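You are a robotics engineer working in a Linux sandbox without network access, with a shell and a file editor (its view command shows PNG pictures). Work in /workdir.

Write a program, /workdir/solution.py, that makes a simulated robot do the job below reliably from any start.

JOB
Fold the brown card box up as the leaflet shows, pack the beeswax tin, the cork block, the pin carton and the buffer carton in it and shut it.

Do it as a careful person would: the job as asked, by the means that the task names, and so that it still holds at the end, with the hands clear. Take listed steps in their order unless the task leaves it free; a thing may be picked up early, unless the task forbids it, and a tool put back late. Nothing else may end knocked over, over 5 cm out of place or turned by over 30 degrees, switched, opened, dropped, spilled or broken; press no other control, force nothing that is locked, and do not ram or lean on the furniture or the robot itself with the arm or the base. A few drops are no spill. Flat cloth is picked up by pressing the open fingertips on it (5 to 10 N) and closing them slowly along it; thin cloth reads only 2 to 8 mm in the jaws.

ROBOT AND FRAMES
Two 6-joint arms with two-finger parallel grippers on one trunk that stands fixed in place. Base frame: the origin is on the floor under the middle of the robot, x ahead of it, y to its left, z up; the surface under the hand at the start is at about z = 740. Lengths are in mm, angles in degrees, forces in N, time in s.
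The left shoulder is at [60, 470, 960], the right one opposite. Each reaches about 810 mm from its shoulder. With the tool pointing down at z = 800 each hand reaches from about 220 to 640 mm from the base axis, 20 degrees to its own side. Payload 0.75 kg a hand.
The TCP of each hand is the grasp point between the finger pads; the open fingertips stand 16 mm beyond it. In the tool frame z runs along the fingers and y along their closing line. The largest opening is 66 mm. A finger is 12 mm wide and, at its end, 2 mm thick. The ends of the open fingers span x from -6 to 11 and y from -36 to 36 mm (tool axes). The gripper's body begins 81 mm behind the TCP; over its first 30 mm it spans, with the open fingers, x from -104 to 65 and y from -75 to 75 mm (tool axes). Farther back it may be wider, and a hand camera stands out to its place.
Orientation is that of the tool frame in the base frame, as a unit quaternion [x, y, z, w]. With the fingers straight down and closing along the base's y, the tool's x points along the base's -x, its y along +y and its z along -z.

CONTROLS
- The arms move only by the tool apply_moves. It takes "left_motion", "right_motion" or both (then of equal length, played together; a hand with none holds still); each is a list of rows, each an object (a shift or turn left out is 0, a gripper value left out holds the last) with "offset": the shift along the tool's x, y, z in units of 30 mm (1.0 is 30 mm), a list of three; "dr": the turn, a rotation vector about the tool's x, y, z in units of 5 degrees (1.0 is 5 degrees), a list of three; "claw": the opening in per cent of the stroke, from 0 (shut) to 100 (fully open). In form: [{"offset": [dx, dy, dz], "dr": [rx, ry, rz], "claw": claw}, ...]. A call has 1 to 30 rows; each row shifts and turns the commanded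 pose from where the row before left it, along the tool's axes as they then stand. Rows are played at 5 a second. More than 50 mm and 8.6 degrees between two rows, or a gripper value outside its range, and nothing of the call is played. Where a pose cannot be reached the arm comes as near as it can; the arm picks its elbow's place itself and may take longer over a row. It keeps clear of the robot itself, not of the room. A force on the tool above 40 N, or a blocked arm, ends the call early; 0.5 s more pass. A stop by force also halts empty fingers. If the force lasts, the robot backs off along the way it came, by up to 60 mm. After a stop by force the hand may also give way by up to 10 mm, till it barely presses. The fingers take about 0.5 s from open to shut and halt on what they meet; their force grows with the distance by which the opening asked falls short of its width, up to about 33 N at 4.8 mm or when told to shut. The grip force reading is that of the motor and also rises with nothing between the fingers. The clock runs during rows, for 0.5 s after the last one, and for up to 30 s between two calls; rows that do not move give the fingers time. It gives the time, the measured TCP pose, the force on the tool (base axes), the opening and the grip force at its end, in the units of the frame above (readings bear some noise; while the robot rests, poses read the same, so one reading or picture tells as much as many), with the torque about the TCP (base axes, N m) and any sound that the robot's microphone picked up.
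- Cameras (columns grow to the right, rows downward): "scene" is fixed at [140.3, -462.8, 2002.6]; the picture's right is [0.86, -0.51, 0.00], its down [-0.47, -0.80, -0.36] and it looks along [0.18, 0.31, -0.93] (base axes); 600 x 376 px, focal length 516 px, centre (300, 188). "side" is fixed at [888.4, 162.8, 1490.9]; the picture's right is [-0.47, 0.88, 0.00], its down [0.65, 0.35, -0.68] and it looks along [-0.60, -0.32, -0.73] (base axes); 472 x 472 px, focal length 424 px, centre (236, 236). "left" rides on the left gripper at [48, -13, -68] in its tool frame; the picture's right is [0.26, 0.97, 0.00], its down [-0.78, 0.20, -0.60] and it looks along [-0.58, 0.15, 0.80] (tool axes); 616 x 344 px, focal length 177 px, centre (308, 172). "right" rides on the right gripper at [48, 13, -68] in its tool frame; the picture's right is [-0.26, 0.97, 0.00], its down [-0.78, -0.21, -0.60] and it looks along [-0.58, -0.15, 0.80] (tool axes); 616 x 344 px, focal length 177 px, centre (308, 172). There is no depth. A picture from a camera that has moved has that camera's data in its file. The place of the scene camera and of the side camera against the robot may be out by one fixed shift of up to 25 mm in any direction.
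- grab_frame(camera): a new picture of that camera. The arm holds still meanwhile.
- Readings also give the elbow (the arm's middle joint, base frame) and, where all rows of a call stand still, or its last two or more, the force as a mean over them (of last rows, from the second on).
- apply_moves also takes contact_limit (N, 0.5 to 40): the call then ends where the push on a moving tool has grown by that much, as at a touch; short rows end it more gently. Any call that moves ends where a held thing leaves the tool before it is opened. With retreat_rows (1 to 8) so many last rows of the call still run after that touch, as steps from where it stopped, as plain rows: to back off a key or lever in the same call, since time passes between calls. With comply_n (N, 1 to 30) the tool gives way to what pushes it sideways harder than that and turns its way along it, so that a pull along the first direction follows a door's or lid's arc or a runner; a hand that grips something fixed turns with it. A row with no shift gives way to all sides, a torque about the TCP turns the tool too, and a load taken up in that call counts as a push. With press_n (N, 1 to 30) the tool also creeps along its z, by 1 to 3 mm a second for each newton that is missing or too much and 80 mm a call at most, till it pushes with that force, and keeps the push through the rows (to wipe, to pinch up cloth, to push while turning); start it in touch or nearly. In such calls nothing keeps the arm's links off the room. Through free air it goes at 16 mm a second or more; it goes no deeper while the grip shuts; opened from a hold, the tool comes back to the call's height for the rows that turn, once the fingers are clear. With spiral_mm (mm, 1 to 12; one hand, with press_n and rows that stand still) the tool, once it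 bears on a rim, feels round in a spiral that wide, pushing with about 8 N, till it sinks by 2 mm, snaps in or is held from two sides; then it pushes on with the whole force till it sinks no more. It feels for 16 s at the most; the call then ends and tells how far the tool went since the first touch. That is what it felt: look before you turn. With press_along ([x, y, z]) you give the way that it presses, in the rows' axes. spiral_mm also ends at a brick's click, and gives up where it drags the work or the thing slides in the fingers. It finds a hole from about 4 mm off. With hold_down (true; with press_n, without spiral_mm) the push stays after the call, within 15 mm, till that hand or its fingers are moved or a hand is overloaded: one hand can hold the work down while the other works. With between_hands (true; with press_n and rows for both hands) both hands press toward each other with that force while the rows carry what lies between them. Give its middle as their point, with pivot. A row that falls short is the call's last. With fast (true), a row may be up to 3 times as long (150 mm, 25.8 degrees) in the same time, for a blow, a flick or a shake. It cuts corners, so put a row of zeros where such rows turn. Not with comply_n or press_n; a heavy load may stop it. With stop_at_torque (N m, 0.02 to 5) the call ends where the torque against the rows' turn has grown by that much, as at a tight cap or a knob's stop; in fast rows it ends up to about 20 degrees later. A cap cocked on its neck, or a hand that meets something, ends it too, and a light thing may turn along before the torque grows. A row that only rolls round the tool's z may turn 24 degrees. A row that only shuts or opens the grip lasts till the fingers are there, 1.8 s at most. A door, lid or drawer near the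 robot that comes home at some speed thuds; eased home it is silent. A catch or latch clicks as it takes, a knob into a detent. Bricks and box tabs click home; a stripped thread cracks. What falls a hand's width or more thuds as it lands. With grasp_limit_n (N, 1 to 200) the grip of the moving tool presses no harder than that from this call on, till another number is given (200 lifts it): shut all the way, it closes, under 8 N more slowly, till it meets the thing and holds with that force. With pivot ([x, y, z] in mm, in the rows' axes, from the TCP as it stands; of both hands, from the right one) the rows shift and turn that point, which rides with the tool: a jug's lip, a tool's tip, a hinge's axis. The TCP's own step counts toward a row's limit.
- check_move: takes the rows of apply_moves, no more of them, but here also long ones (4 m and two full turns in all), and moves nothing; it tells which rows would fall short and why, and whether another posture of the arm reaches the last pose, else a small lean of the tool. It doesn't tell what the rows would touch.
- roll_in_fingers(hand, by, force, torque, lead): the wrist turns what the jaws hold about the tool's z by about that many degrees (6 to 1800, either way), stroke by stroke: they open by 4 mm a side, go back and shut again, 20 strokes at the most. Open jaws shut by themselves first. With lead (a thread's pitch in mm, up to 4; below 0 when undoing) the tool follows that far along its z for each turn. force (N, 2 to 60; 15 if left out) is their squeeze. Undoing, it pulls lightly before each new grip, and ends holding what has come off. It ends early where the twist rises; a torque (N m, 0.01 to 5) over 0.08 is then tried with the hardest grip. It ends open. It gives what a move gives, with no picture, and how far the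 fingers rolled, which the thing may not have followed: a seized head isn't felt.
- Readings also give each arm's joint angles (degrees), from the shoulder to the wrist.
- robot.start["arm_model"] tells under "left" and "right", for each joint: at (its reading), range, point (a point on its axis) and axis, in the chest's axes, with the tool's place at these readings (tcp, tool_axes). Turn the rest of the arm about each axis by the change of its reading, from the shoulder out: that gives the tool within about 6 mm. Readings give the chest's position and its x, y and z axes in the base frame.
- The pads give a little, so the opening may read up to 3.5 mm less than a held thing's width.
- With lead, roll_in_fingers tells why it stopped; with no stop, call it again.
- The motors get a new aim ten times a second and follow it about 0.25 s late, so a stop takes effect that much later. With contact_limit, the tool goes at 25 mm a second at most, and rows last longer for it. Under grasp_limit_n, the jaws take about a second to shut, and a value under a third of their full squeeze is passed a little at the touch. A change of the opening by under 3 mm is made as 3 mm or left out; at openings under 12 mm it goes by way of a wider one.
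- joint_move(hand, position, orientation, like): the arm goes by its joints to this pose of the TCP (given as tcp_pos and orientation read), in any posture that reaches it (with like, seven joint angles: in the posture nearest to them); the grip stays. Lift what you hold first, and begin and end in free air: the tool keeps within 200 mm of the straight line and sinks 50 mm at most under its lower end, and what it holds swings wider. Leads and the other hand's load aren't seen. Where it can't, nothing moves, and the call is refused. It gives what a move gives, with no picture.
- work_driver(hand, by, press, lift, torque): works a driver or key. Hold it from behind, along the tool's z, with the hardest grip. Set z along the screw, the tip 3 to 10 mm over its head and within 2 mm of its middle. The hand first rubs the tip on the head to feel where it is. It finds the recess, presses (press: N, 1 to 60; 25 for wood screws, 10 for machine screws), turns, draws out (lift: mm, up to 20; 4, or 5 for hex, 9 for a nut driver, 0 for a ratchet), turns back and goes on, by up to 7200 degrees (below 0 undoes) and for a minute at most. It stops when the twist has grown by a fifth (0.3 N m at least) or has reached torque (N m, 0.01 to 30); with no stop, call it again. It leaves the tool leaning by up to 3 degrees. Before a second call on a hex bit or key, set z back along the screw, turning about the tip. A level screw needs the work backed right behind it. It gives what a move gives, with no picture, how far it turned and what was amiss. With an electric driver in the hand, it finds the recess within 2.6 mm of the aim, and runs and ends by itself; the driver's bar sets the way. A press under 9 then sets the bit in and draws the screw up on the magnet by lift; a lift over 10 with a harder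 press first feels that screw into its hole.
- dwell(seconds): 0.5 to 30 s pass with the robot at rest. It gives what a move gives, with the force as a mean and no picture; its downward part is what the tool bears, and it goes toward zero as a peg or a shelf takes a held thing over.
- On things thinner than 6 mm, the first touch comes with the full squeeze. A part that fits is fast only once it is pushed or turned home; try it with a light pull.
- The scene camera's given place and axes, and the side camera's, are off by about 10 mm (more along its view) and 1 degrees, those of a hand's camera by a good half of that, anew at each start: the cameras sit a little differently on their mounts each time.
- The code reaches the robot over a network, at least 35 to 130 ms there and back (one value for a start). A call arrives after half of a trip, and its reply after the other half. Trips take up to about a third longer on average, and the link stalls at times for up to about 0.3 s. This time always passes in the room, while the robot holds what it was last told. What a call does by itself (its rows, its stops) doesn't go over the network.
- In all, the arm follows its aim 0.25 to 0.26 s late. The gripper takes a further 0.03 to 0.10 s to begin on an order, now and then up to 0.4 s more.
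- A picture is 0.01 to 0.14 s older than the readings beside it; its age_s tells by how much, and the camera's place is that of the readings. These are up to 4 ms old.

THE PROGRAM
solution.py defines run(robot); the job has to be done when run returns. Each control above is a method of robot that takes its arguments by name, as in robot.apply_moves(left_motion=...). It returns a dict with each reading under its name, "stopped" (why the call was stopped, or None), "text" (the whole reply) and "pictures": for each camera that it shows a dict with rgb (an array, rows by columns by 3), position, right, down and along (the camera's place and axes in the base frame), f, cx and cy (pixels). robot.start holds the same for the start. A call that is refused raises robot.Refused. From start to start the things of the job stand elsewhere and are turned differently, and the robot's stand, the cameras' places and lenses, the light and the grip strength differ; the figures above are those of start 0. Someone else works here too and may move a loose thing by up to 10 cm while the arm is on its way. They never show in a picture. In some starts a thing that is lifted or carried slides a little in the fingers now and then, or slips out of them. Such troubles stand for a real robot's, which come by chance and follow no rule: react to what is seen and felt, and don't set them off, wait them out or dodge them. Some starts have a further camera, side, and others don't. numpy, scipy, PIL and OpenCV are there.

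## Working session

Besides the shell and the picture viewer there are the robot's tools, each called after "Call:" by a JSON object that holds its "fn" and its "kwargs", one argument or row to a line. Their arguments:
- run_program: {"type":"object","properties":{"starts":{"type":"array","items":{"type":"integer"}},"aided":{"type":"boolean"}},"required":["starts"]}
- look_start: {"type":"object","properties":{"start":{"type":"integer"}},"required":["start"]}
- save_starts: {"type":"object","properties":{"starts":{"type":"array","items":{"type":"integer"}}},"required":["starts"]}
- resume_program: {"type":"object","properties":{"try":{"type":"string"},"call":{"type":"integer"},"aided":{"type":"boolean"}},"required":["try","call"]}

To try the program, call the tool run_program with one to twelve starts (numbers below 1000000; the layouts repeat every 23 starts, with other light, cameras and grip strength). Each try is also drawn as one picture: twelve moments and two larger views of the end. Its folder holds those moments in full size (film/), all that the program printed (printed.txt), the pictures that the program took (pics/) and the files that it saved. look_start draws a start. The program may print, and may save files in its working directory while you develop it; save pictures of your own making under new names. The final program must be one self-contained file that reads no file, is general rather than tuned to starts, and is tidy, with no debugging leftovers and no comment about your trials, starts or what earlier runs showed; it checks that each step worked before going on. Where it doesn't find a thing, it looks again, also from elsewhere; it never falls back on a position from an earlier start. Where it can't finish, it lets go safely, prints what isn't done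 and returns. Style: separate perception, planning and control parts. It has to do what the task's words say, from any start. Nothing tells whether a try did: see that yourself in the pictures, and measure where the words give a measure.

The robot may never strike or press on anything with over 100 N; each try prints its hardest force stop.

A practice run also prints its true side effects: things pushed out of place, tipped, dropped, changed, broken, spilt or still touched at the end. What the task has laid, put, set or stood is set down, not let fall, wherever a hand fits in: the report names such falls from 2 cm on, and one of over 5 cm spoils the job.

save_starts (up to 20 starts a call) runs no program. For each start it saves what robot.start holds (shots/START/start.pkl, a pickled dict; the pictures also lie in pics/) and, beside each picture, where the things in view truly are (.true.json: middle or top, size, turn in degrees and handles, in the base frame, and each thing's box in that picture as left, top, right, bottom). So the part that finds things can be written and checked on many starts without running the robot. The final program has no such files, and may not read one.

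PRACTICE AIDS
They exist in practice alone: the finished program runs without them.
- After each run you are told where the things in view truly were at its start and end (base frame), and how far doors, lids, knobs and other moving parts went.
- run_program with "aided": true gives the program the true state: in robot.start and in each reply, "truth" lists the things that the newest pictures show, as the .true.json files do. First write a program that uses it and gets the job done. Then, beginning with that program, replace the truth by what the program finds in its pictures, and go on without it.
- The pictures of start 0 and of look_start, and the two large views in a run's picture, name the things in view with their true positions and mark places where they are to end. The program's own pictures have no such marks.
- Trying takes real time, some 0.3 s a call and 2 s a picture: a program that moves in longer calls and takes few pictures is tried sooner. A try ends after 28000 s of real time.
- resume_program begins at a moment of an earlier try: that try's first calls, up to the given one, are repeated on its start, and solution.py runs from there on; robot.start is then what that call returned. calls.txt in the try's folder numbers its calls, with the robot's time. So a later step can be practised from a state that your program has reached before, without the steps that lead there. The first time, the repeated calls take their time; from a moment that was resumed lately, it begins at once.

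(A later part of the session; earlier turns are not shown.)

Call:
{"fn": "run_program", "kwargs": {
  "starts": [23,27,28,29,30,31,32,33],
  "aided": true
}}

```text
start 23: the program ran to its end; ended at 902 s after 329 calls; force stops 0; side effects: none; picture: runs/087_start23/film.png
truly, at the start (base frame, mm): brown card box middle [328.0, -99.0, 741.0], turned -83.0 degrees; beeswax tin middle [407.0, 185.0, 758.0], turned -88.0 degrees; brown card box inside top [329.0, -99.0, 743.0], turned -83.0 degrees; cork block middle [324.0, 183.0, 758.0], turned -80.0 degrees; pin carton middle [322.0, -381.0, 758.0], turned 95.0 degrees; buffer carton middle [404.0, -366.0, 758.0], turned 106.0 degrees; brown card box right back ear middle [424.0, -216.0, 741.0], turned to 0.0 degrees (shut 90.0, open 0.0); spare goods board middle [369.0, -373.0, 744.0], turned 100.0 degrees; brown card box right lid wing middle [504.0, -197.0, 741.0], turned to 0.0 degrees (shut 90.0, open 0.0); brown card box left side middle [313.0, 29.0, 741.0], turned to 0.0 degrees (shut 90.0, open 0.0); brown card box left back ear middle [395.0, 38.0, 741.0], turned to 0.0 degrees (shut 90.0, open 0.0); brown card box right side middle [342.0, -226.0, 741.0], turned to 0.0 degrees (shut 90.0, open 0.0); brown card box left lid wing middle [477.0, 37.0, 741.0], turned to 0.0 degrees (shut 90.0, open 0.0); brown card box left front ear middle [228.0, 19.0, 741.0], turned to -0.0 degrees (shut 90.0, open 0.0); brown card box back wall middle [410.0, -89.0, 741.0], turned to -0.0 degrees (shut 90.0, open 0.0); finish goods board middle [359.0, 184.0, 744.0], turned -88.0 degrees
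truly, at the end (base frame, mm): brown card box middle [286.0, -54.0, 785.0], turned -90.0 degrees; beeswax tin middle [407.0, 185.0, 758.0], turned -88.0 degrees; brown card box inside top [289.0, -54.0, 784.0], turned -90.0 degrees; cork block middle [324.0, 183.0, 758.0], turned -80.0 degrees; pin carton middle [322.0, -381.0, 758.0], turned 95.0 degrees; buffer carton middle [404.0, -366.0, 758.0], turned 106.0 degrees; brown card box right side middle [301.0, -161.0, 800.0], turned to 89.7 degrees (shut 90.0, open 0.0); brown card box left side middle [302.0, 52.0, 800.0], turned to 89.9 degrees (shut 90.0, open 0.0); brown card box right front ear middle [259.0, -134.0, 841.0], turned to 89.5 degrees (shut 90.0, open 0.0); brown card box left front ear middle [260.0, 25.0, 841.0], turned to 89.6 degrees (shut 90.0, open 0.0); brown card box right back ear middle [343.0, -137.0, 758.0], turned to 86.8 degrees (shut 90.0, open 0.0); brown card box left lid wing middle [433.0, 46.0, 757.0], turned to 91.8 degrees (shut 90.0, open 0.0); brown card box left back ear middle [345.0, 27.0, 758.0], turned to 86.1 degrees (shut 90.0, open 0.0); brown card box right lid wing middle [432.0, -173.0, 742.0], turned to 0.0 degrees (shut 90.0, open 0.0); brown card box wall top middle [275.0, -54.0, 857.0], turned to 80.1 degrees (shut 90.0, open 0.0); brown card box inner wall middle [263.0, -54.0, 839.0], turned to 98.8 degrees (shut 90.0, open 0.0)
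truly, parts that move: brown card box right back ear turns from 90 (shut) to 0 (open) degrees: 0 at the start, -40.7 to 147 on the way, 86.8 at the end; brown card box right lid wing turns from 90 (shut) to 0 (open) degrees: 0 at the start, -0.3 to 0.2 on the way, 0 at the end; brown card box left side turns from 90 (shut) to 0 (open) degrees: 0 at the start, 0 to 145.9 on the way, 89.9 at the end; brown card box left back ear turns from 90 (shut) to 0 (open) degrees: 0 at the start, -27.7 to 145.4 on the way, 86.1 at the end; brown card box right side turns from 90 (shut) to 0 (open) degrees: 0 at the start, 0 to 149.4 on the way, 89.7 at the end; brown card box left lid wing turns from 90 (shut) to 0 (open) degrees: 0 at the start, 0 to 165.9 on the way, 91.8 at the end; brown card box left front ear turns from 90 (shut) to 0 (open) degrees: -0 at the start, -27.7 to 146.4 on the way, 89.6 at the end; brown card box back wall turns from 90 (shut) to 0 (open) degrees: -0 at the start, -0.3 to 91.8 on the way, 44.4 at the end

start 27: the program ran to its end; ended at 1177 s after 448 calls; force stops 0; side effects: none; picture: runs/087_start27/film.png
truly, at the start (base frame, mm): brown card box middle [364.0, -168.0, 741.0], turned -88.0 degrees; beeswax tin middle [420.0, 192.0, 758.0], turned -60.0 degrees; brown card box inside top [365.0, -168.0, 743.0], turned -88.0 degrees; cork block middle [348.0, 151.0, 758.0], turned -52.0 degrees; pin carton middle [507.0, -416.0, 758.0], turned 18.0 degrees; buffer carton middle [540.0, -492.0, 758.0], turned 29.0 degrees; brown card box left front ear middle [273.0, -44.0, 741.0], turned to -0.0 degrees (shut 90.0, open 0.0); brown card box left side middle [359.0, -40.0, 741.0], turned to 0.0 degrees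 (shut 90.0, open 0.0); brown card box left back ear middle [441.0, -37.0, 741.0], turned to 0.0 degrees (shut 90.0, open 0.0); brown card box front wall middle [280.0, -171.0, 741.0], turned to -0.0 degrees (shut 90.0, open 0.0); brown card box wall top middle [256.0, -172.0, 741.0], turned to -0.0 degrees (shut 90.0, open 0.0); brown card box right front ear middle [283.0, -299.0, 741.0], turned to -0.0 degrees (shut 90.0, open 0.0); brown card box inner wall middle [231.0, -173.0, 741.0], turned to -0.0 degrees (shut 90.0, open 0.0); brown card box right side middle [369.0, -296.0, 741.0], turned to 0.0 degrees (shut 90.0, open 0.0); finish goods board middle [379.0, 168.0, 744.0], turned -60.0 degrees; brown card box back wall middle [447.0, -165.0, 741.0], turned to -0.0 degrees (shut 90.0, open 0.0)
truly, at the end (base frame, mm): brown card box middle [348.0, -93.0, 741.0], turned -87.0 degrees; beeswax tin middle [346.0, -28.0, 752.0], turned -110.0 degrees; brown card box inside top [349.0, -93.0, 743.0], turned -87.0 degrees; cork block middle [333.0, -87.0, 752.0], turned -90.0 degrees; pin carton middle [384.0, -100.0, 752.0], turned 92.0 degrees; buffer carton middle [340.0, -156.0, 752.0], turned 93.0 degrees; brown card box right lid wing middle [359.0, -195.0, 766.0], turned to 89.3 degrees (shut 90.0, open 0.0); brown card box right side middle [354.0, -199.0, 763.0], turned to 89.7 degrees (shut 90.0, open 0.0); brown card box left lid wing middle [347.0, 9.0, 766.0], turned to 91.3 degrees (shut 90.0, open 0.0); brown card box left side middle [342.0, 13.0, 763.0], turned to 89.7 degrees (shut 90.0, open 0.0); brown card box left back ear middle [401.0, -8.0, 763.0], turned to 89.3 degrees (shut 90.0, open 0.0); brown card box right back ear middle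 [411.0, -172.0, 763.0], turned to 89.3 degrees (shut 90.0, open 0.0); brown card box right front ear middle [294.0, -176.0, 763.0], turned to 89.5 degrees (shut 90.0, open 0.0); brown card box left front ear middle [285.0, -17.0, 763.0], turned to 89.5 degrees (shut 90.0, open 0.0); brown card box lid middle [355.0, -93.0, 782.0], turned to 95.6 degrees (shut 90.0, open 0.0); brown card box wall top middle [289.0, -96.0, 785.0], turned to 86.7 degrees (shut 90.0, open 0.0)
truly, parts that move: brown card box left front ear turns from 90 (shut) to 0 (open) degrees: -0 at the start, -37.9 to 145.5 on the way, 89.5 at the end; brown card box left side turns from 90 (shut) to 0 (open) degrees: 0 at the start, 0 to 148.7 on the way, 89.7 at the end; brown card box left back ear turns from 90 (shut) to 0 (open) degrees: 0 at the start, -37.8 to 143.9 on the way, 89.3 at the end; brown card box front wall turns from 90 (shut) to 0 (open) degrees: -0 at the start, -0 to 91 on the way, 89.3 at the end; brown card box wall top turns from 90 (shut) to 0 (open) degrees: -0 at the start, -0 to 98.1 on the way, 86.7 at the end; brown card box right front ear turns from 90 (shut) to 0 (open) degrees: -0 at the start, -29.4 to 145.5 on the way, 89.5 at the end; brown card box inner wall turns from 90 (shut) to 0 (open) degrees: -0 at the start, -0 to 108.9 on the way, 92.3 at the end; brown card box right side turns from 90 (shut) to 0 (open) degrees: 0 at the start, 0 to 146.8 on the way, 89.7 at the end

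start 28: the program ran to its end; ended at 1142 s after 423 calls; force stops 1, the hardest at 40 N; side effects: none; picture: runs/087_start28/film.png
truly, at the start (base frame, mm): brown card box middle [261.0, -46.0, 741.0], turned -99.0 degrees; beeswax tin middle [409.0, 264.0, 758.0], turned -3.0 degrees; brown card box inside top [263.0, -46.0, 743.0], turned -99.0 degrees; cork block middle [404.0, 181.0, 758.0], turned 5.0 degrees; pin carton middle [439.0, -376.0, 758.0], turned -120.0 degrees; buffer carton middle [364.0, -340.0, 758.0], turned -109.0 degrees; brown card box left back ear middle [363.0, 67.0, 741.0], turned to 0.0 degrees (shut 90.0, open 0.0); brown card box left side middle [281.0, 80.0, 741.0], turned to 0.0 degrees (shut 90.0, open 0.0); brown card box left lid wing middle [441.0, 44.0, 741.0], turned to 0.0 degrees (shut 90.0, open 0.0); finish goods board middle [407.0, 216.0, 744.0], turned -3.0 degrees; brown card box left front ear middle [197.0, 94.0, 741.0], turned to -0.0 degrees (shut 90.0, open 0.0); brown card box right lid wing middle [404.0, -188.0, 741.0], turned to 0.0 degrees (shut 90.0, open 0.0); brown card box right back ear middle [322.0, -185.0, 741.0], turned to 0.0 degrees (shut 90.0, open 0.0); brown card box back wall middle [343.0, -59.0, 741.0], turned to -0.0 degrees (shut 90.0, open 0.0); brown card box lid middle [420.0, -72.0, 741.0], turned to -0.0 degrees (shut 90.0, open 0.0); brown card box right side middle [241.0, -173.0, 741.0], turned to 0.0 degrees (shut 90.0, open 0.0)
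truly, at the end (base frame, mm): brown card box middle [339.0, -52.0, 741.0], turned -91.0 degrees; beeswax tin middle [342.0, 14.0, 752.0], turned -65.0 degrees; brown card box inside top [340.0, -52.0, 743.0], turned -91.0 degrees; cork block middle [324.0, -44.0, 752.0], turned -94.0 degrees; pin carton middle [374.0, -62.0, 752.0], turned -91.0 degrees; buffer carton middle [325.0, -117.0, 752.0], turned -92.0 degrees; brown card box right lid wing middle [342.0, -155.0, 767.0], turned to 87.5 degrees (shut 90.0, open 0.0); brown card box right side middle [336.0, -159.0, 763.0], turned to 89.5 degrees (shut 90.0, open 0.0); brown card box left lid wing middle [346.0, 51.0, 767.0], turned to 87.5 degrees (shut 90.0, open 0.0); brown card box left side middle [341.0, 55.0, 763.0], turned to 89.5 degrees (shut 90.0, open 0.0); brown card box right back ear middle [395.0, -136.0, 763.0], turned to 89.3 degrees (shut 90.0, open 0.0); brown card box left back ear middle [399.0, 29.0, 763.0], turned to 89.3 degrees (shut 90.0, open 0.0); brown card box right front ear middle [279.0, -130.0, 763.0], turned to 89.5 degrees (shut 90.0, open 0.0); brown card box left front ear middle [282.0, 29.0, 763.0], turned to 89.5 degrees (shut 90.0, open 0.0); brown card box lid middle [346.0, -52.0, 782.0], turned to 94.9 degrees (shut 90.0, open 0.0); brown card box wall top middle [280.0, -51.0, 785.0], turned to 85.3 degrees (shut 90.0, open 0.0)
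truly, parts that move: brown card box left back ear turns from 90 (shut) to 0 (open) degrees: 0 at the start, -29.6 to 145.2 on the way, 89.3 at the end; brown card box left side turns from 90 (shut) to 0 (open) degrees: 0 at the start, 0 to 146.9 on the way, 89.5 at the end; brown card box left lid wing turns from 90 (shut) to 0 (open) degrees: 0 at the start, 0 to 163.7 on the way, 87.5 at the end; brown card box left front ear turns from 90 (shut) to 0 (open) degrees: -0 at the start, -29.7 to 146 on the way, 89.5 at the end; brown card box right lid wing turns from 90 (shut) to 0 (open) degrees: 0 at the start, 0 to 164 on the way, 87.5 at the end; brown card box right back ear turns from 90 (shut) to 0 (open) degrees: 0 at the start, -31.4 to 144.7 on the way, 89.3 at the end; brown card box back wall turns from 90 (shut) to 0 (open) degrees: -0 at the start, -0.2 to 91.8 on the way, 87.2 at the end; brown card box lid turns from 90 (shut) to 0 (open) degrees: -0 at the start, -0.6 to 94.9 on the way, 94.9 at the end

start 29: the program ran to its end; ended at 1138 s after 460 calls; force stops 0; side effects: none; picture: runs/087_start29/film.png
truly, at the start (base frame, mm): brown card box middle [269.0, -83.0, 741.0], turned -101.0 degrees; beeswax tin middle [417.0, 142.0, 758.0], turned -144.0 degrees; brown card box inside top [271.0, -83.0, 743.0], turned -101.0 degrees; cork block middle [368.0, 209.0, 758.0], turned -136.0 degrees; pin carton middle [347.0, -349.0, 758.0], turned -49.0 degrees; buffer carton middle [290.0, -409.0, 758.0], turned -38.0 degrees; brown card box left back ear middle [374.0, 27.0, 741.0], turned to 0.0 degrees (shut 90.0, open 0.0); brown card box left side middle [293.0, 43.0, 741.0], turned to 0.0 degrees (shut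 90.0, open 0.0); spare goods board middle [314.0, -383.0, 744.0], turned -44.0 degrees; finish goods board middle [389.0, 181.0, 744.0], turned -144.0 degrees; brown card box left lid wing middle [452.0, 2.0, 741.0], turned to 0.0 degrees (shut 90.0, open 0.0); brown card box left front ear middle [209.0, 58.0, 741.0], turned to -0.0 degrees (shut 90.0, open 0.0); brown card box right lid wing middle [408.0, -229.0, 741.0], turned to 0.0 degrees (shut 90.0, open 0.0); brown card box right back ear middle [327.0, -224.0, 741.0], turned to 0.0 degrees (shut 90.0, open 0.0); brown card box back wall middle [351.0, -99.0, 741.0], turned to -0.0 degrees (shut 90.0, open 0.0); brown card box right side middle [245.0, -209.0, 741.0], turned to 0.0 degrees (shut 90.0, open 0.0)
truly, at the end (base frame, mm): brown card box middle [346.0, -82.0, 741.0], turned -89.0 degrees; beeswax tin middle [346.0, -17.0, 752.0], turned 169.0 degrees; brown card box inside top [348.0, -82.0, 743.0], turned -89.0 degrees; cork block middle [332.0, -75.0, 752.0], turned 87.0 degrees; pin carton middle [383.0, -88.0, 752.0], turned 90.0 degrees; buffer carton middle [290.0, -409.0, 758.0], turned -38.0 degrees; brown card box right lid wing middle [475.0, -183.0, 821.0], turned to 86.6 degrees (shut 90.0, open 0.0); brown card box left lid wing middle [473.0, 23.0, 821.0], turned to 86.3 degrees (shut 90.0, open 0.0); brown card box right side middle [348.0, -189.0, 763.0], turned to 88.6 degrees (shut 90.0, open 0.0); brown card box left side middle [345.0, 25.0, 763.0], turned to 88.6 degrees (shut 90.0, open 0.0); brown card box right back ear middle [406.0, -164.0, 763.0], turned to 87.9 degrees (shut 90.0, open 0.0); brown card box left back ear middle [404.0, 1.0, 763.0], turned to 87.9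 degrees (shut 90.0, open 0.0); brown card box right front ear middle [289.0, -163.0, 764.0], turned to 89.5 degrees (shut 90.0, open 0.0); brown card box left front ear middle [287.0, -3.0, 764.0], turned to 89.5 degrees (shut 90.0, open 0.0); brown card box wall top middle [288.0, -83.0, 785.0], turned to 81.9 degrees (shut 90.0, open 0.0); finish goods board middle [389.0, 181.0, 744.0], turned -144.0 degrees
truly, parts that move: brown card box left back ear turns from 90 (shut) to 0 (open) degrees: 0 at the start, -41.4 to 147.7 on the way, 87.9 at the end; brown card box left side turns from 90 (shut) to 0 (open) degrees: 0 at the start, 0 to 149.6 on the way, 88.6 at the end; brown card box left lid wing turns from 90 (shut) to 0 (open) degrees: 0 at the start, 0 to 165.3 on the way, 86.3 at the end; brown card box left front ear turns from 90 (shut) to 0 (open) degrees: -0 at the start, -41.4 to 146 on the way, 89.5 at the end; brown card box right lid wing turns from 90 (shut) to 0 (open) degrees: 0 at the start, 0 to 160.8 on the way, 86.6 at the end; brown card box right back ear turns from 90 (shut) to 0 (open) degrees: 0 at the start, -36.3 to 148.1 on the way, 87.9 at the end; brown card box back wall turns from 90 (shut) to 0 (open) degrees: -0 at the start, -2.1 to 92 on the way, 41.8 at the end; brown card box right side turns from 90 (shut) to 0 (open) degrees: 0 at the start, 0 to 148.4 on the way, 88.6 at the end

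start 30: the program ran to its end; ended at 1189 s after 442 calls; force stops 0; side effects: none; picture: runs/087_start30/film.png
truly, at the start (base frame, mm): brown card box middle [319.0, -68.0, 741.0], turned -92.0 degrees; beeswax tin middle [453.0, 238.0, 758.0], turned -112.0 degrees; brown card box inside top [321.0, -68.0, 743.0], turned -92.0 degrees; cork block middle [376.0, 269.0, 758.0], turned -104.0 degrees; pin carton middle [330.0, -309.0, 758.0], turned -7.0 degrees; buffer carton middle [327.0, -392.0, 758.0], turned 4.0 degrees; brown card box right back ear middle [398.0, -198.0, 741.0], turned to 0.0 degrees (shut 90.0, open 0.0); brown card box right side middle [315.0, -196.0, 741.0], turned to 0.0 degrees (shut 90.0, open 0.0); brown card box left side middle [323.0, 60.0, 741.0], turned to 0.0 degrees (shut 90.0, open 0.0); brown card box left front ear middle [238.0, 63.0, 741.0], turned to -0.0 degrees (shut 90.0, open 0.0); brown card box right lid wing middle [480.0, -190.0, 741.0], turned to 0.0 degrees (shut 90.0, open 0.0); brown card box right front ear middle [230.0, -193.0, 741.0], turned to -0.0 degrees (shut 90.0, open 0.0); spare goods board middle [329.0, -357.0, 744.0], turned -2.0 degrees; brown card box back wall middle [403.0, -70.0, 741.0], turned to -0.0 degrees (shut 90.0, open 0.0); brown card box left back ear middle [406.0, 58.0, 741.0], turned to 0.0 degrees (shut 90.0, open 0.0); brown card box front wall middle [236.0, -65.0, 741.0], turned to -0.0 degrees (shut 90.0, open 0.0)
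truly, at the end (base frame, mm): brown card box middle [343.0, -43.0, 741.0], turned -89.0 degrees; beeswax tin middle [343.0, 24.0, 752.0], turned -172.0 degrees; brown card box inside top [344.0, -43.0, 743.0], turned -89.0 degrees; cork block middle [330.0, -34.0, 752.0], turned -92.0 degrees; pin carton middle [380.0, -49.0, 752.0], turned 90.0 degrees; buffer carton middle [331.0, -107.0, 752.0], turned 90.0 degrees; brown card box right lid wing middle [349.0, -145.0, 767.0], turned to 87.5 degrees (shut 90.0, open 0.0); brown card box right side middle [344.0, -149.0, 763.0], turned to 89.5 degrees (shut 90.0, open 0.0); brown card box left lid wing middle [347.0, 60.0, 767.0], turned to 87.8 degrees (shut 90.0, open 0.0); brown card box left side middle [342.0, 64.0, 763.0], turned to 89.5 degrees (shut 90.0, open 0.0); brown card box right back ear middle [402.0, -124.0, 763.0], turned to 89.3 degrees (shut 90.0, open 0.0); brown card box left back ear middle [400.0, 40.0, 763.0], turned to 89.4 degrees (shut 90.0, open 0.0); brown card box right front ear middle [285.0, -123.0, 763.0], turned to 89.5 degrees (shut 90.0, open 0.0); brown card box left front ear middle [284.0, 36.0, 763.0], turned to 89.5 degrees (shut 90.0, open 0.0); brown card box lid middle [350.0, -42.0, 782.0], turned to 94.9 degrees (shut 90.0, open 0.0); brown card box wall top middle [284.0, -43.0, 785.0], turned to 83.5 degrees (shut 90.0, open 0.0)
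truly, parts that move: brown card box right back ear turns from 90 (shut) to 0 (open) degrees: 0 at the start, -26.6 to 146.3 on the way, 89.3 at the end; brown card box right side turns from 90 (shut) to 0 (open) degrees: 0 at the start, 0 to 145.5 on the way, 89.5 at the end; brown card box left side turns from 90 (shut) to 0 (open) degrees: 0 at the start, 0 to 148 on the way, 89.5 at the end; brown card box left front ear turns from 90 (shut) to 0 (open) degrees: -0 at the start, -34.9 to 146 on the way, 89.5 at the end; brown card box right lid wing turns from 90 (shut) to 0 (open) degrees: 0 at the start, 0 to 165.9 on the way, 87.5 at the end; brown card box right front ear turns from 90 (shut) to 0 (open) degrees: -0 at the start, -26.6 to 144.9 on the way, 89.5 at the end; brown card box back wall turns from 90 (shut) to 0 (open) degrees: -0 at the start, -0.2 to 91.8 on the way, 87.2 at the end; brown card box left back ear turns from 90 (shut) to 0 (open) degrees: 0 at the start, -34.9 to 146.6 on the way, 89.4 at the end

start 31: the program ran to its end; ended at 889 s after 305 calls; force stops 0; side effects: none; picture: runs/087_start31/film.png
truly, at the start (base frame, mm): brown card box middle [290.0, 7.0, 741.0], turned -103.0 degrees; beeswax tin middle [427.0, 248.0, 758.0], turned -124.0 degrees; brown card box inside top [292.0, 7.0, 743.0], turned -103.0 degrees; cork block middle [358.0, 295.0, 758.0], turned -116.0 degrees; pin carton middle [462.0, -275.0, 758.0], turned -110.0 degrees; buffer carton middle [382.0, -253.0, 758.0], turned -99.0 degrees; brown card box left side middle [319.0, 132.0, 741.0], turned to 0.0 degrees (shut 90.0, open 0.0); brown card box left back ear middle [400.0, 113.0, 741.0], turned to 0.0 degrees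 (shut 90.0, open 0.0); spare goods board middle [415.0, -262.0, 744.0], turned -105.0 degrees; brown card box right lid wing middle [423.0, -145.0, 741.0], turned to 0.0 degrees (shut 90.0, open 0.0); brown card box left front ear middle [236.0, 151.0, 741.0], turned to -0.0 degrees (shut 90.0, open 0.0); brown card box right back ear middle [342.0, -136.0, 741.0], turned to 0.0 degrees (shut 90.0, open 0.0); finish goods board middle [387.0, 275.0, 744.0], turned -124.0 degrees; brown card box back wall middle [371.0, -12.0, 741.0], turned to -0.0 degrees (shut 90.0, open 0.0); brown card box left lid wing middle [477.0, 84.0, 741.0], turned to 0.0 degrees (shut 90.0, open 0.0); brown card box front wall middle [209.0, 26.0, 741.0], turned to -0.0 degrees (shut 90.0, open 0.0)
truly, at the end (base frame, mm): brown card box middle [280.0, -1.0, 785.0], turned -92.0 degrees; beeswax tin middle [427.0, 248.0, 758.0], turned -124.0 degrees; brown card box inside top [282.0, -1.0, 785.0], turned -92.0 degrees; cork block middle [358.0, 295.0, 758.0], turned -116.0 degrees; pin carton middle [462.0, -275.0, 758.0], turned -110.0 degrees; buffer carton middle [382.0, -253.0, 758.0], turned -99.0 degrees; brown card box left side middle [298.0, 105.0, 800.0], turned to 89.9 degrees (shut 90.0, open 0.0); brown card box right side middle [292.0, -108.0, 800.0], turned to 89.4 degrees (shut 90.0, open 0.0); brown card box right lid wing middle [423.0, -109.0, 757.0], turned to 84.2 degrees (shut 90.0, open 0.0); brown card box left lid wing middle [429.0, 99.0, 757.0], turned to 83.9 degrees (shut 90.0, open 0.0); brown card box left front ear middle [256.0, 79.0, 842.0], turned to 89.5 degrees (shut 90.0, open 0.0); brown card box right front ear middle [252.0, -80.0, 842.0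], turned to 89.5 degrees (shut 90.0, open 0.0); brown card box left back ear middle [339.0, 80.0, 758.0], turned to 87.0 degrees (shut 90.0, open 0.0); brown card box right back ear middle [335.0, -85.0, 758.0], turned to 85.6 degrees (shut 90.0, open 0.0); brown card box wall top middle [269.0, -1.0, 857.0], turned to 80.2 degrees (shut 90.0, open 0.0); spare goods board middle [415.0, -262.0, 744.0], turned -105.0 degrees
truly, parts that move: brown card box left side turns from 90 (shut) to 0 (open) degrees: 0 at the start, 0 to 147.5 on the way, 89.9 at the end; brown card box left back ear turns from 90 (shut) to 0 (open) degrees: 0 at the start, -32.3 to 147.2 on the way, 87 at the end; brown card box right lid wing turns from 90 (shut) to 0 (open) degrees: 0 at the start, 0 to 164.4 on the way, 84.2 at the end; brown card box left front ear turns from 90 (shut) to 0 (open) degrees: -0 at the start, -32.4 to 145.8 on the way, 89.5 at the end; brown card box right back ear turns from 90 (shut) to 0 (open) degrees: 0 at the start, -27.9 to 143 on the way, 85.6 at the end; brown card box back wall turns from 90 (shut) to 0 (open) degrees: -0 at the start, -0.2 to 91.8 on the way, 45 at the end; brown card box left lid wing turns from 90 (shut) to 0 (open) degrees: 0 at the start, 0 to 167.1 on the way, 83.9 at the end; brown card box front wall turns from 90 (shut) to 0 (open) degrees: -0 at the start, -0 to 90.7 on the way, 89.4 at the end

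start 32: the program ran to its end; ended at 1172 s after 434 calls; force stops 0; side effects: none; picture: runs/087_start32/film.png
truly, at the start (base frame, mm): brown card box middle [337.0, -117.0, 741.0], turned -81.0 degrees; beeswax tin middle [430.0, 264.0, 758.0], turned 15.0 degrees; brown card box inside top [338.0, -117.0, 743.0], turned -81.0 degrees; cork block middle [452.0, 184.0, 758.0], turned 23.0 degrees; pin carton middle [533.0, -396.0, 758.0], turned -109.0 degrees; buffer carton middle [452.0, -377.0, 758.0], turned -98.0 degrees; brown card box right side middle [357.0, -244.0, 741.0], turned to 0.0 degrees (shut 90.0, open 0.0); brown card box right back ear middle [439.0, -230.0, 741.0], turned to 0.0 degrees (shut 90.0, open 0.0); brown card box right front ear middle [273.0, -258.0, 741.0], turned to -0.0 degrees (shut 90.0, open 0.0); brown card box back wall middle [419.0, -104.0, 741.0], turned to -0.0 degrees (shut 90.0, open 0.0); brown card box front wall middle [255.0, -131.0, 741.0], turned to -0.0 degrees (shut 90.0, open 0.0); brown card box wall top middle [230.0, -135.0, 741.0], turned to -0.0 degrees (shut 90.0, open 0.0); brown card box right lid wing middle [517.0, -207.0, 741.0], turned to 0.0 degrees (shut 90.0, open 0.0); brown card box inner wall middle [206.0, -139.0, 741.0], turned to -0.0 degrees (shut 90.0, open 0.0); brown card box lid middle [496.0, -91.0, 741.0], turned to -0.0 degrees (shut 90.0, open 0.0); brown card box left side middle [316.0, 9.0, 741.0], turned to 0.0 degrees (shut 90.0, open 0.0)
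truly, at the end (base frame, mm): brown card box middle [343.0, -59.0, 741.0], turned -88.0 degrees; beeswax tin middle [343.0, 6.0, 752.0], turned -42.0 degrees; brown card box inside top [344.0, -59.0, 743.0], turned -88.0 degrees; cork block middle [328.0, -53.0, 752.0], turned -88.0 degrees; pin carton middle [378.0, -65.0, 752.0], turned -87.0 degrees; buffer carton middle [332.0, -123.0, 752.0], turned -88.0 degrees; brown card box right lid wing middle [352.0, -162.0, 765.0], turned to 87.5 degrees (shut 90.0, open 0.0); brown card box right side middle [347.0, -166.0, 763.0], turned to 89.8 degrees (shut 90.0, open 0.0); brown card box left lid wing middle [344.0, 43.0, 765.0], turned to 87.5 degrees (shut 90.0, open 0.0); brown card box left side middle [338.0, 47.0, 763.0], turned to 89.8 degrees (shut 90.0, open 0.0); brown card box left back ear middle [398.0, 25.0, 763.0], turned to 89.3 degrees (shut 90.0, open 0.0); brown card box right back ear middle [404.0, -139.0, 763.0], turned to 89.3 degrees (shut 90.0, open 0.0); brown card box right front ear middle [287.0, -141.0, 763.0], turned to 89.5 degrees (shut 90.0, open 0.0); brown card box left front ear middle [281.0, 17.0, 763.0], turned to 89.5 degrees (shut 90.0, open 0.0); brown card box lid middle [350.0, -59.0, 781.0], turned to 96.1 degrees (shut 90.0, open 0.0); brown card box wall top middle [284.0, -62.0, 785.0], turned to 83.1 degrees (shut 90.0, open 0.0)
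truly, parts that move: brown card box right side turns from 90 (shut) to 0 (open) degrees: 0 at the start, 0 to 147.6 on the way, 89.8 at the end; brown card box right back ear turns from 90 (shut) to 0 (open) degrees: 0 at the start, -33 to 146.1 on the way, 89.3 at the end; brown card box right front ear turns from 90 (shut) to 0 (open) degrees: -0 at the start, -33 to 146.7 on the way, 89.5 at the end; brown card box back wall turns from 90 (shut) to 0 (open) degrees: -0 at the start, -0.3 to 92 on the way, 87.3 at the end; brown card box front wall turns from 90 (shut) to 0 (open) degrees: -0 at the start, -0 to 90.7 on the way, 89.3 at the end; brown card box wall top turns from 90 (shut) to 0 (open) degrees: -0 at the start, -0 to 98.3 on the way, 83.1 at the end; brown card box right lid wing turns from 90 (shut) to 0 (open) degrees: 0 at the start, 0 to 162.9 on the way, 87.5 at the end; brown card box inner wall turns from 90 (shut) to 0 (open) degrees: -0 at the start, -0 to 110.6 on the way, 95.8 at the end

start 33: the program ran to its end; ended at 1106 s after 435 calls; force stops 0; side effects: none; picture: runs/087_start33/film.png
truly, at the start (base frame, mm): brown card box middle [280.0, -71.0, 741.0], turned -64.0 degrees; beeswax tin middle [388.0, 239.0, 758.0], turned 116.0 degrees; brown card box inside top [281.0, -70.0, 743.0], turned -64.0 degrees; cork block middle [462.0, 276.0, 758.0], turned 124.0 degrees; pin carton middle [439.0, -334.0, 758.0], turned -77.0 degrees; buffer carton middle [360.0, -359.0, 758.0], turned -66.0 degrees; spare goods board middle [393.0, -348.0, 744.0], turned -72.0 degrees; brown card box left lid wing middle [376.0, 107.0, 741.0], turned to 0.0 degrees (shut 90.0, open 0.0); brown card box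 left back ear middle [298.0, 81.0, 741.0], turned to 0.0 degrees (shut 90.0, open 0.0); brown card box lid middle [425.0, 0.0, 741.0], turned to -0.0 degrees (shut 90.0, open 0.0); brown card box back wall middle [355.0, -34.0, 741.0], turned to -0.0 degrees (shut 90.0, open 0.0); brown card box left side middle [224.0, 45.0, 741.0], turned to 0.0 degrees (shut 90.0, open 0.0); brown card box right back ear middle [410.0, -149.0, 741.0], turned to 0.0 degrees (shut 90.0, open 0.0); brown card box right side middle [336.0, -186.0, 741.0], turned to 0.0 degrees (shut 90.0, open 0.0); brown card box lid flap middle [491.0, 32.0, 741.0], turned to 0.0 degrees (shut 90.0, open 0.0); brown card box right front ear middle [259.0, -223.0, 741.0], turned to -0.0 degrees (shut 90.0, open 0.0)
truly, at the end (base frame, mm): brown card box middle [349.0, 102.0, 741.0], turned -90.0 degrees; beeswax tin middle [350.0, 169.0, 752.0], turned 62.0 degrees; brown card box inside top [350.0, 102.0, 743.0], turned -90.0 degrees; cork block middle [339.0, 106.0, 752.0], turned 91.0 degrees; pin carton middle [380.0, -36.0, 749.0], turned -95.0 degrees; buffer carton middle [339.0, 39.0, 752.0], turned 90.0 degrees; brown card box left lid wing middle [474.0, 205.0, 823.0], turned to 85.8 degrees (shut 90.0, open 0.0); brown card box left back ear middle [408.0, 184.0, 763.0], turned to 86.8 degrees (shut 90.0, open 0.0); brown card box left side middle [348.0, 209.0, 763.0], turned to 88.8 degrees (shut 90.0, open 0.0); brown card box lid flap middle [520.0, 102.0, 865.0], turned to 61.2 degrees (shut 90.0, open 0.0); brown card box lid middle [483.0, 102.0, 810.0], turned to -0.5 degrees (shut 90.0, open 0.0); brown card box wall top middle [290.0, 101.0, 785.0], turned to 85.8 degrees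 (shut 90.0, open 0.0); brown card box left front ear middle [290.0, 181.0, 764.0], turned to 89.5 degrees (shut 90.0, open 0.0); brown card box right lid wing middle [475.0, -1.0, 823.0], turned to 86.5 degrees (shut 90.0, open 0.0); brown card box inner wall middle [294.0, 101.0, 764.0], turned to 93.2 degrees (shut 90.0, open 0.0); brown card box back wall middle [426.0, 102.0, 756.0], turned to 43.4 degrees (shut 90.0, open 0.0)
truly, parts that move: brown card box left lid wing turns from 90 (shut) to 0 (open) degrees: 0 at the start, 0 to 163.3 on the way, 85.8 at the end; brown card box left back ear turns from 90 (shut) to 0 (open) degrees: 0 at the start, -28.8 to 145.6 on the way, 86.8 at the end; brown card box lid turns from 90 (shut) to 0 (open) degrees: -0 at the start, -0.7 to 3.5 on the way, -0.5 at the end; brown card box back wall turns from 90 (shut) to 0 (open) degrees: -0 at the start, -0.2 to 92 on the way, 43.4 at the end; brown card box left side turns from 90 (shut) to 0 (open) degrees: 0 at the start, 0 to 146.7 on the way, 88.8 at the end; brown card box right back ear turns from 90 (shut) to 0 (open) degrees: 0 at the start, -37.5 to 146.2 on the way, 87.1 at the end; brown card box right side turns from 90 (shut) to 0 (open) degrees: 0 at the start, 0 to 148.6 on the way, 88.9 at the end; brown card box lid flap turns from 90 (shut) to 0 (open) degrees: 0 at the start, 0 to 104.2 on the way, 61.2 at the end
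```

```bash
cd /workdir && ./S 087 "PRINT\|FAILED\|CRASH\|REFUSED" 160; for s in 23 27 28 29 30 31 32 33; do echo $s $(grep -c "slide:1[0-9]* " runs/087_start$s/log.txt) $(grep "^== " runs/087_start$s/log.txt | sed 's/.*@ \([0-9]*\).*/\1/' | tr '\n' ' '); done
```

```text
##### 087_start23
== FAILED could not fold the right wing in
##### 087_start27
##### 087_start28
  PRINT Interrupted: stopped in row 8 (right hand): the force on the tool passed its limit at 40 N (the readings are from after the stop); the commanded pose is
##### 087_start29
  PRINT Interrupted: stopped in row 7 (right hand): the force on the tool changed by as much as was asked; the commanded pose now lies on the row's line, as far
  PRINT Interrupted: stopped in row 7 (right hand): the force on the tool changed by as much as was asked; the commanded pose now lies on the row's line, as far
  PRINT Interrupted: stopped in row 7 (right hand): the force on the tool changed by as much as was asked; the commanded pose now lies on the row's line, as far
== FAILED could not pack the buffer carton
##### 087_start30
##### 087_start31
== FAILED the box does not slide to its site
##### 087_start32
##### 087_start33
  PRINT Interrupted: the right hand cannot reach [550.  59. 903.]
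  PRINT Interrupted: the right hand cannot reach [549.  59. 904.]
  PRINT Interrupted: the right hand cannot reach [549.  59. 904.]
== FAILED could not shut the lid
23 12 0 9 28 59 79 95 112 139 156 185 212 228 245 266 == FAILED could not fold the right wing in
27 18 0 9 38 59 79 95 112 139 155 186 212 228 245 266 286 305 321 349 367 385 409 448
28 12 0 9 28 48 68 84 100 117 133 162 188 204 221 242 262 286 302 330 349 369 387 423
29 30 0 9 28 48 78 104 120 137 163 186 212 228 246 267 287 326 352 380 399 418 == FAILED could not pack the buffer carton
30 18 0 9 28 49 69 86 102 119 136 165 191 217 234 254 276 305 321 349 367 388 406 442
31 18 0 8 27 48 68 85 101 118 134 165 191 208 224 245 265 == FAILED the box does not slide to its site
32 15 0 9 28 48 68 94 111 128 145 168 194 212 231 252 272 291 307 335 356 376 394 434
33 23 0 9 39 70 100 116 134 151 167 193 219 235 253 273 294 313 329 357 375 395 414 == FAILED could not shut the lid
```

```bash
cd /workdir && ./LL 087_start23 12 13 175 | tail -62
```

```text
#250 hold_down:46 R(172.1,-45.8,2.3) e(-1.9,-0.8,-0.7) P(-2,-3,-16)  |  
#251 scoop:145 R(170.8,-52.6,3.0) e(-3.2,1.4,-0.0) P(-2,-6,-3)  | box=258,-44,0/t46 
#252 scoop:146 L(173.0,105.1,18.1) e(-1.0,0.6,0.4) P(3,-2,-2)  |  
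#253 scoop:147 L(172.9,105.3,5.7) e(-1.1,0.8,-0.0) P(1,-3,-8)  |  
#254 scoop:150 L(175.4,103.2,6.1) e(1.4,-1.3,0.4) P(1,-13,0) R(174.0,-44.8,2.1) e(-0.0,-0.8,-0.9) P(-1,7,-18)  | box=259,-41,-1/t46 
#255 scoop:154 L(175.7,102.3,11.5) e(0.2,1.6,-8.6) P(0,-16,4)  | box=260,-42,-1/t46 LW=9 
#256 scoop:154 L(176.2,99.5,20.2) e(0.8,3.6,-8.3) P(3,-19,0)  | LW=24 
#257 scoop:154 L(176.4,96.0,26.1) e(1.0,4.2,-7.0) P(8,-24,-8)  | LW=37 
#258 scoop:160 L(175.3,124.2,35.7) e(1.3,0.9,0.2) P(-4,4,3) R(174.1,-45.4,2.1) e(0.1,-0.4,-0.9) P(-5,-4,-15)  | LW=14 
#259 fold_up:167 L(176.0,103.2,18.7) e(2.0,3.8,-1.5) P(4,-4,-1)  |  
#260 fold_up:168 L(169.2,48.0,27.7) e(-4.8,-2.5,-2.6) P(2,-2,-6)  | box=259,-42,-1/t46 LW=160 
#261 fold_up:169  | LW=166 
#262 fold_up:170 L(175.0,83.3,42.3) e(1.0,-0.4,0.4) P(-5,4,2)  | LW=100 
#263 lift:33 L(175.3,84.8,89.6) e(1.3,1.1,-0.4) P(0,1,3) R(174.1,-43.6,91.5) e(0.1,1.4,1.5) P(0,0,2)  |  
  FIT 117 0.69 266 lid (255,-39,-1) off(-3.5,3.0,-0.0) LBE=86(-1) RBE=87(+0) BW=46(-0) LW=99(-1) 
== 13 fold the right wing in @ 266 t=802 real=602 
#271 hold_down:46 L(173.6,44.9,2.3) e(-0.4,-0.1,-0.7) P(-5,6,-15)  |  
#272 scoop:145 L(171.2,54.9,3.0) e(-2.8,0.9,-0.0) P(-3,7,-4)  | box=259,-41,-1/t45 BW=45 
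#273 scoop:146 R(174.4,-104.3,17.8) e(0.4,0.2,0.1) P(3,3,-2)  |  
#274 scoop:147 R(174.3,-103.5,8.4) e(0.3,1.0,2.7) P(2,3,-10)  |  
#275 scoop:160 L(173.3,54.0,1.8) e(-0.7,9.0,-1.2) P(10,-13,-24) R(174.0,-122.3,35.5) e(-0.0,1.0,-0.0) P(-4,-3,2)  | box=260,-43,-1/t45 
#276 scoop:145 L(171.1,53.5,2.9) e(-2.9,-0.5,-0.1) P(-3,6,-4)  |  
#277 scoop:146 R(172.5,-103.8,18.0) e(-1.5,0.7,0.2) P(3,3,-1)  |  
#278 scoop:147 R(173.4,-104.3,8.3) e(-0.6,0.2,2.5) P(4,4,-15)  |  
#279 scoop:160 L(171.8,54.1,2.0) e(-2.2,9.1,-1.0) P(8,-12,-24) R(175.7,-123.1,34.8) e(1.7,0.1,-0.7) P(-3,-2,2)  | box=260,-44,-1/t45 LW=98 
#280 scoop:145 L(172.0,56.0,2.9) e(-2.0,2.0,-0.1) P(-4,6,-6)  | box=261,-44,-1/t45 LW=95 
#281 scoop:146 R(174.3,-104.3,17.9) e(0.3,0.2,0.1) P(4,2,-1)  |  
#282 scoop:147 R(175.5,-106.0,7.5) e(1.5,-1.5,1.8) P(2,1,-17)  | LW=93 
#283 scoop:160 L(174.3,54.4,1.8) e(0.3,9.4,-1.2) P(9,-14,-25) R(173.9,-122.8,35.3) e(-0.1,0.4,-0.3) P(-3,-2,1)  | box=262,-46,-1/t45 
#284 lift:33 L(173.2,44.4,90.9) e(-0.8,-0.6,0.9) P(0,1,2) R(174.5,-122.5,89.6) e(0.5,0.8,-0.4) P(-1,-2,2)  | box=263,-47,-1/t45 
  FIT 115 0.68 270 lid (259,-44,-0) off(-3.8,3.6,0.1) LBE=86(-0) RBE=87(-0) BW=45(-0) LW=92(-0) 
#292 hold_down:46 L(175.5,45.4,2.3) e(1.5,0.4,-0.7) P(-9,9,-15)  |  
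#293 scoop:145 L(173.4,54.2,2.8) e(-0.6,0.2,-0.2) P(-3,6,-2)  | box=262,-46,-1/t45 
#294 scoop:146 R(173.6,-104.0,17.7) e(-0.4,0.5,-0.0) P(3,3,-0)  |  
#295 scoop:147 R(174.1,-101.7,8.6) e(0.1,2.8,2.9) P(3,2,-14)  |  
#296 scoop:160 L(174.8,53.9,2.2) e(0.8,8.9,-0.8) P(10,-14,-23) R(173.8,-124.2,35.2) e(-0.2,-0.9,-0.3) P(-4,-2,2)  | box=263,-47,-1/t45 
#297 scoop:145 L(173.4,55.1,2.8) e(-0.6,1.1,-0.2) P(-4,7,-2)  |  
#298 scoop:146 R(172.8,-104.1,17.1) e(-1.2,0.4,-0.6) P(3,2,-1)  |  
#299 scoop:147 R(174.3,-104.8,8.6) e(0.3,-0.3,2.9) P(3,3,-14)  |  
#300 scoop:160 L(175.4,54.1,2.0) e(1.4,9.1,-1.0) P(9,-13,-24) R(174.2,-125.1,35.8) e(0.2,-1.8,0.3) P(-4,-3,3)  | box=265,-49,-1/t45 
#301 scoop:145 L(173.2,55.4,2.7) e(-0.8,1.4,-0.3) P(-4,7,-4)  |  
#302 scoop:146 R(174.3,-106.1,18.2) e(0.3,-1.6,0.5) P(3,3,-1)  |  
#303 scoop:147 R(173.2,-106.6,8.2) e(-0.8,-2.1,2.4) P(4,5,-18)  |  
#304 scoop:160 L(174.6,54.9,2.0) e(0.6,9.9,-1.0) P(10,-14,-24) R(174.7,-124.1,34.2) e(0.7,-0.8,-1.3) P(-4,-3,3)  | box=266,-50,-1/t45 
#305 lift:33 L(174.9,43.3,93.3) e(0.9,-1.7,3.3) P(-4,3,2) R(173.2,-124.0,88.9) e(-0.8,-0.7,-1.1) P(0,-1,3)  |  
  FIT 120 0.69 277 lid (262,-47,-0) off(-3.8,3.3,0.1) LBE=85(-1) RBE=87(+0) BW=44(-0) LW=91(-1) 
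#313 hold_down:46 L(174.1,45.2,2.2) e(0.1,0.2,-0.8) P(-3,4,-16)  |  
#314 scoop:145 L(172.7,53.9,2.7) e(-1.3,-0.1,-0.3) P(-2,6,-4)  | box=265,-48,-1/t44 
#315 scoop:146 R(172.4,-103.1,18.0) e(-1.6,1.4,0.2) P(3,3,-2)  |  
#316 scoop:147 R(174.6,-102.7,8.6) e(0.6,1.8,2.8) P(1,2,-11)  |  
#317 scoop:160 L(174.6,53.3,2.0) e(0.6,8.3,-1.0) P(10,-14,-24) R(174.5,-124.3,34.5) e(0.5,-1.0,-1.0) P(-4,-3,1)  | box=266,-50,-1/t45 
#318 scoop:145 L(172.8,55.2,2.8) e(-1.2,1.2,-0.2) P(-4,6,-3)  | box=266,-50,-1/t44 
#319 scoop:146 R(173.0,-102.9,17.2) e(-1.0,1.6,-0.5) P(2,2,-1)  |  
#320 scoop:147 R(174.0,-103.8,8.3) e(-0.0,0.7,2.6) P(2,2,-15)  |  
#321 scoop:160 L(174.6,54.1,2.0) e(0.6,9.1,-1.0) P(10,-14,-24) R(175.7,-124.4,35.0) e(1.7,-1.1,-0.6) P(-3,-3,2)  | box=268,-51,-1/t44 
#322 scoop:145 L(174.2,54.8,2.8) e(0.2,0.8,-0.2) P(-4,7,-2)  | box=268,-52,-1/t44 
#323 scoop:146 R(173.3,-104.2,18.7) e(-0.7,0.3,1.0) P(2,3,-1)  |  
#324 scoop:147 R(173.8,-105.4,8.2) e(-0.2,-0.9,2.5) P(1,2,-19)  |  
#325 scoop:160 L(175.7,54.6,1.9) e(1.7,9.6,-1.1) P(10,-14,-24) R(175.4,-125.5,35.5) e(1.4,-2.2,-0.0) P(-4,-3,2)  | box=269,-53,-1/t44 
#326 lift:33 L(175.7,42.5,91.9) e(1.7,-2.5,1.9) P(0,1,2) R(174.6,-125.2,89.0) e(0.6,-1.9,-1.0) P(0,0,1)  | box=269,-54,-1/t44 
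  FIT 120 0.69 277 lid (265,-51,-0) off(-3.1,3.4,0.1) LBE=86(-1) RBE=87(+0) BW=44(-0) LW=91(-1) 
== FAILED could not fold the right wing in
```

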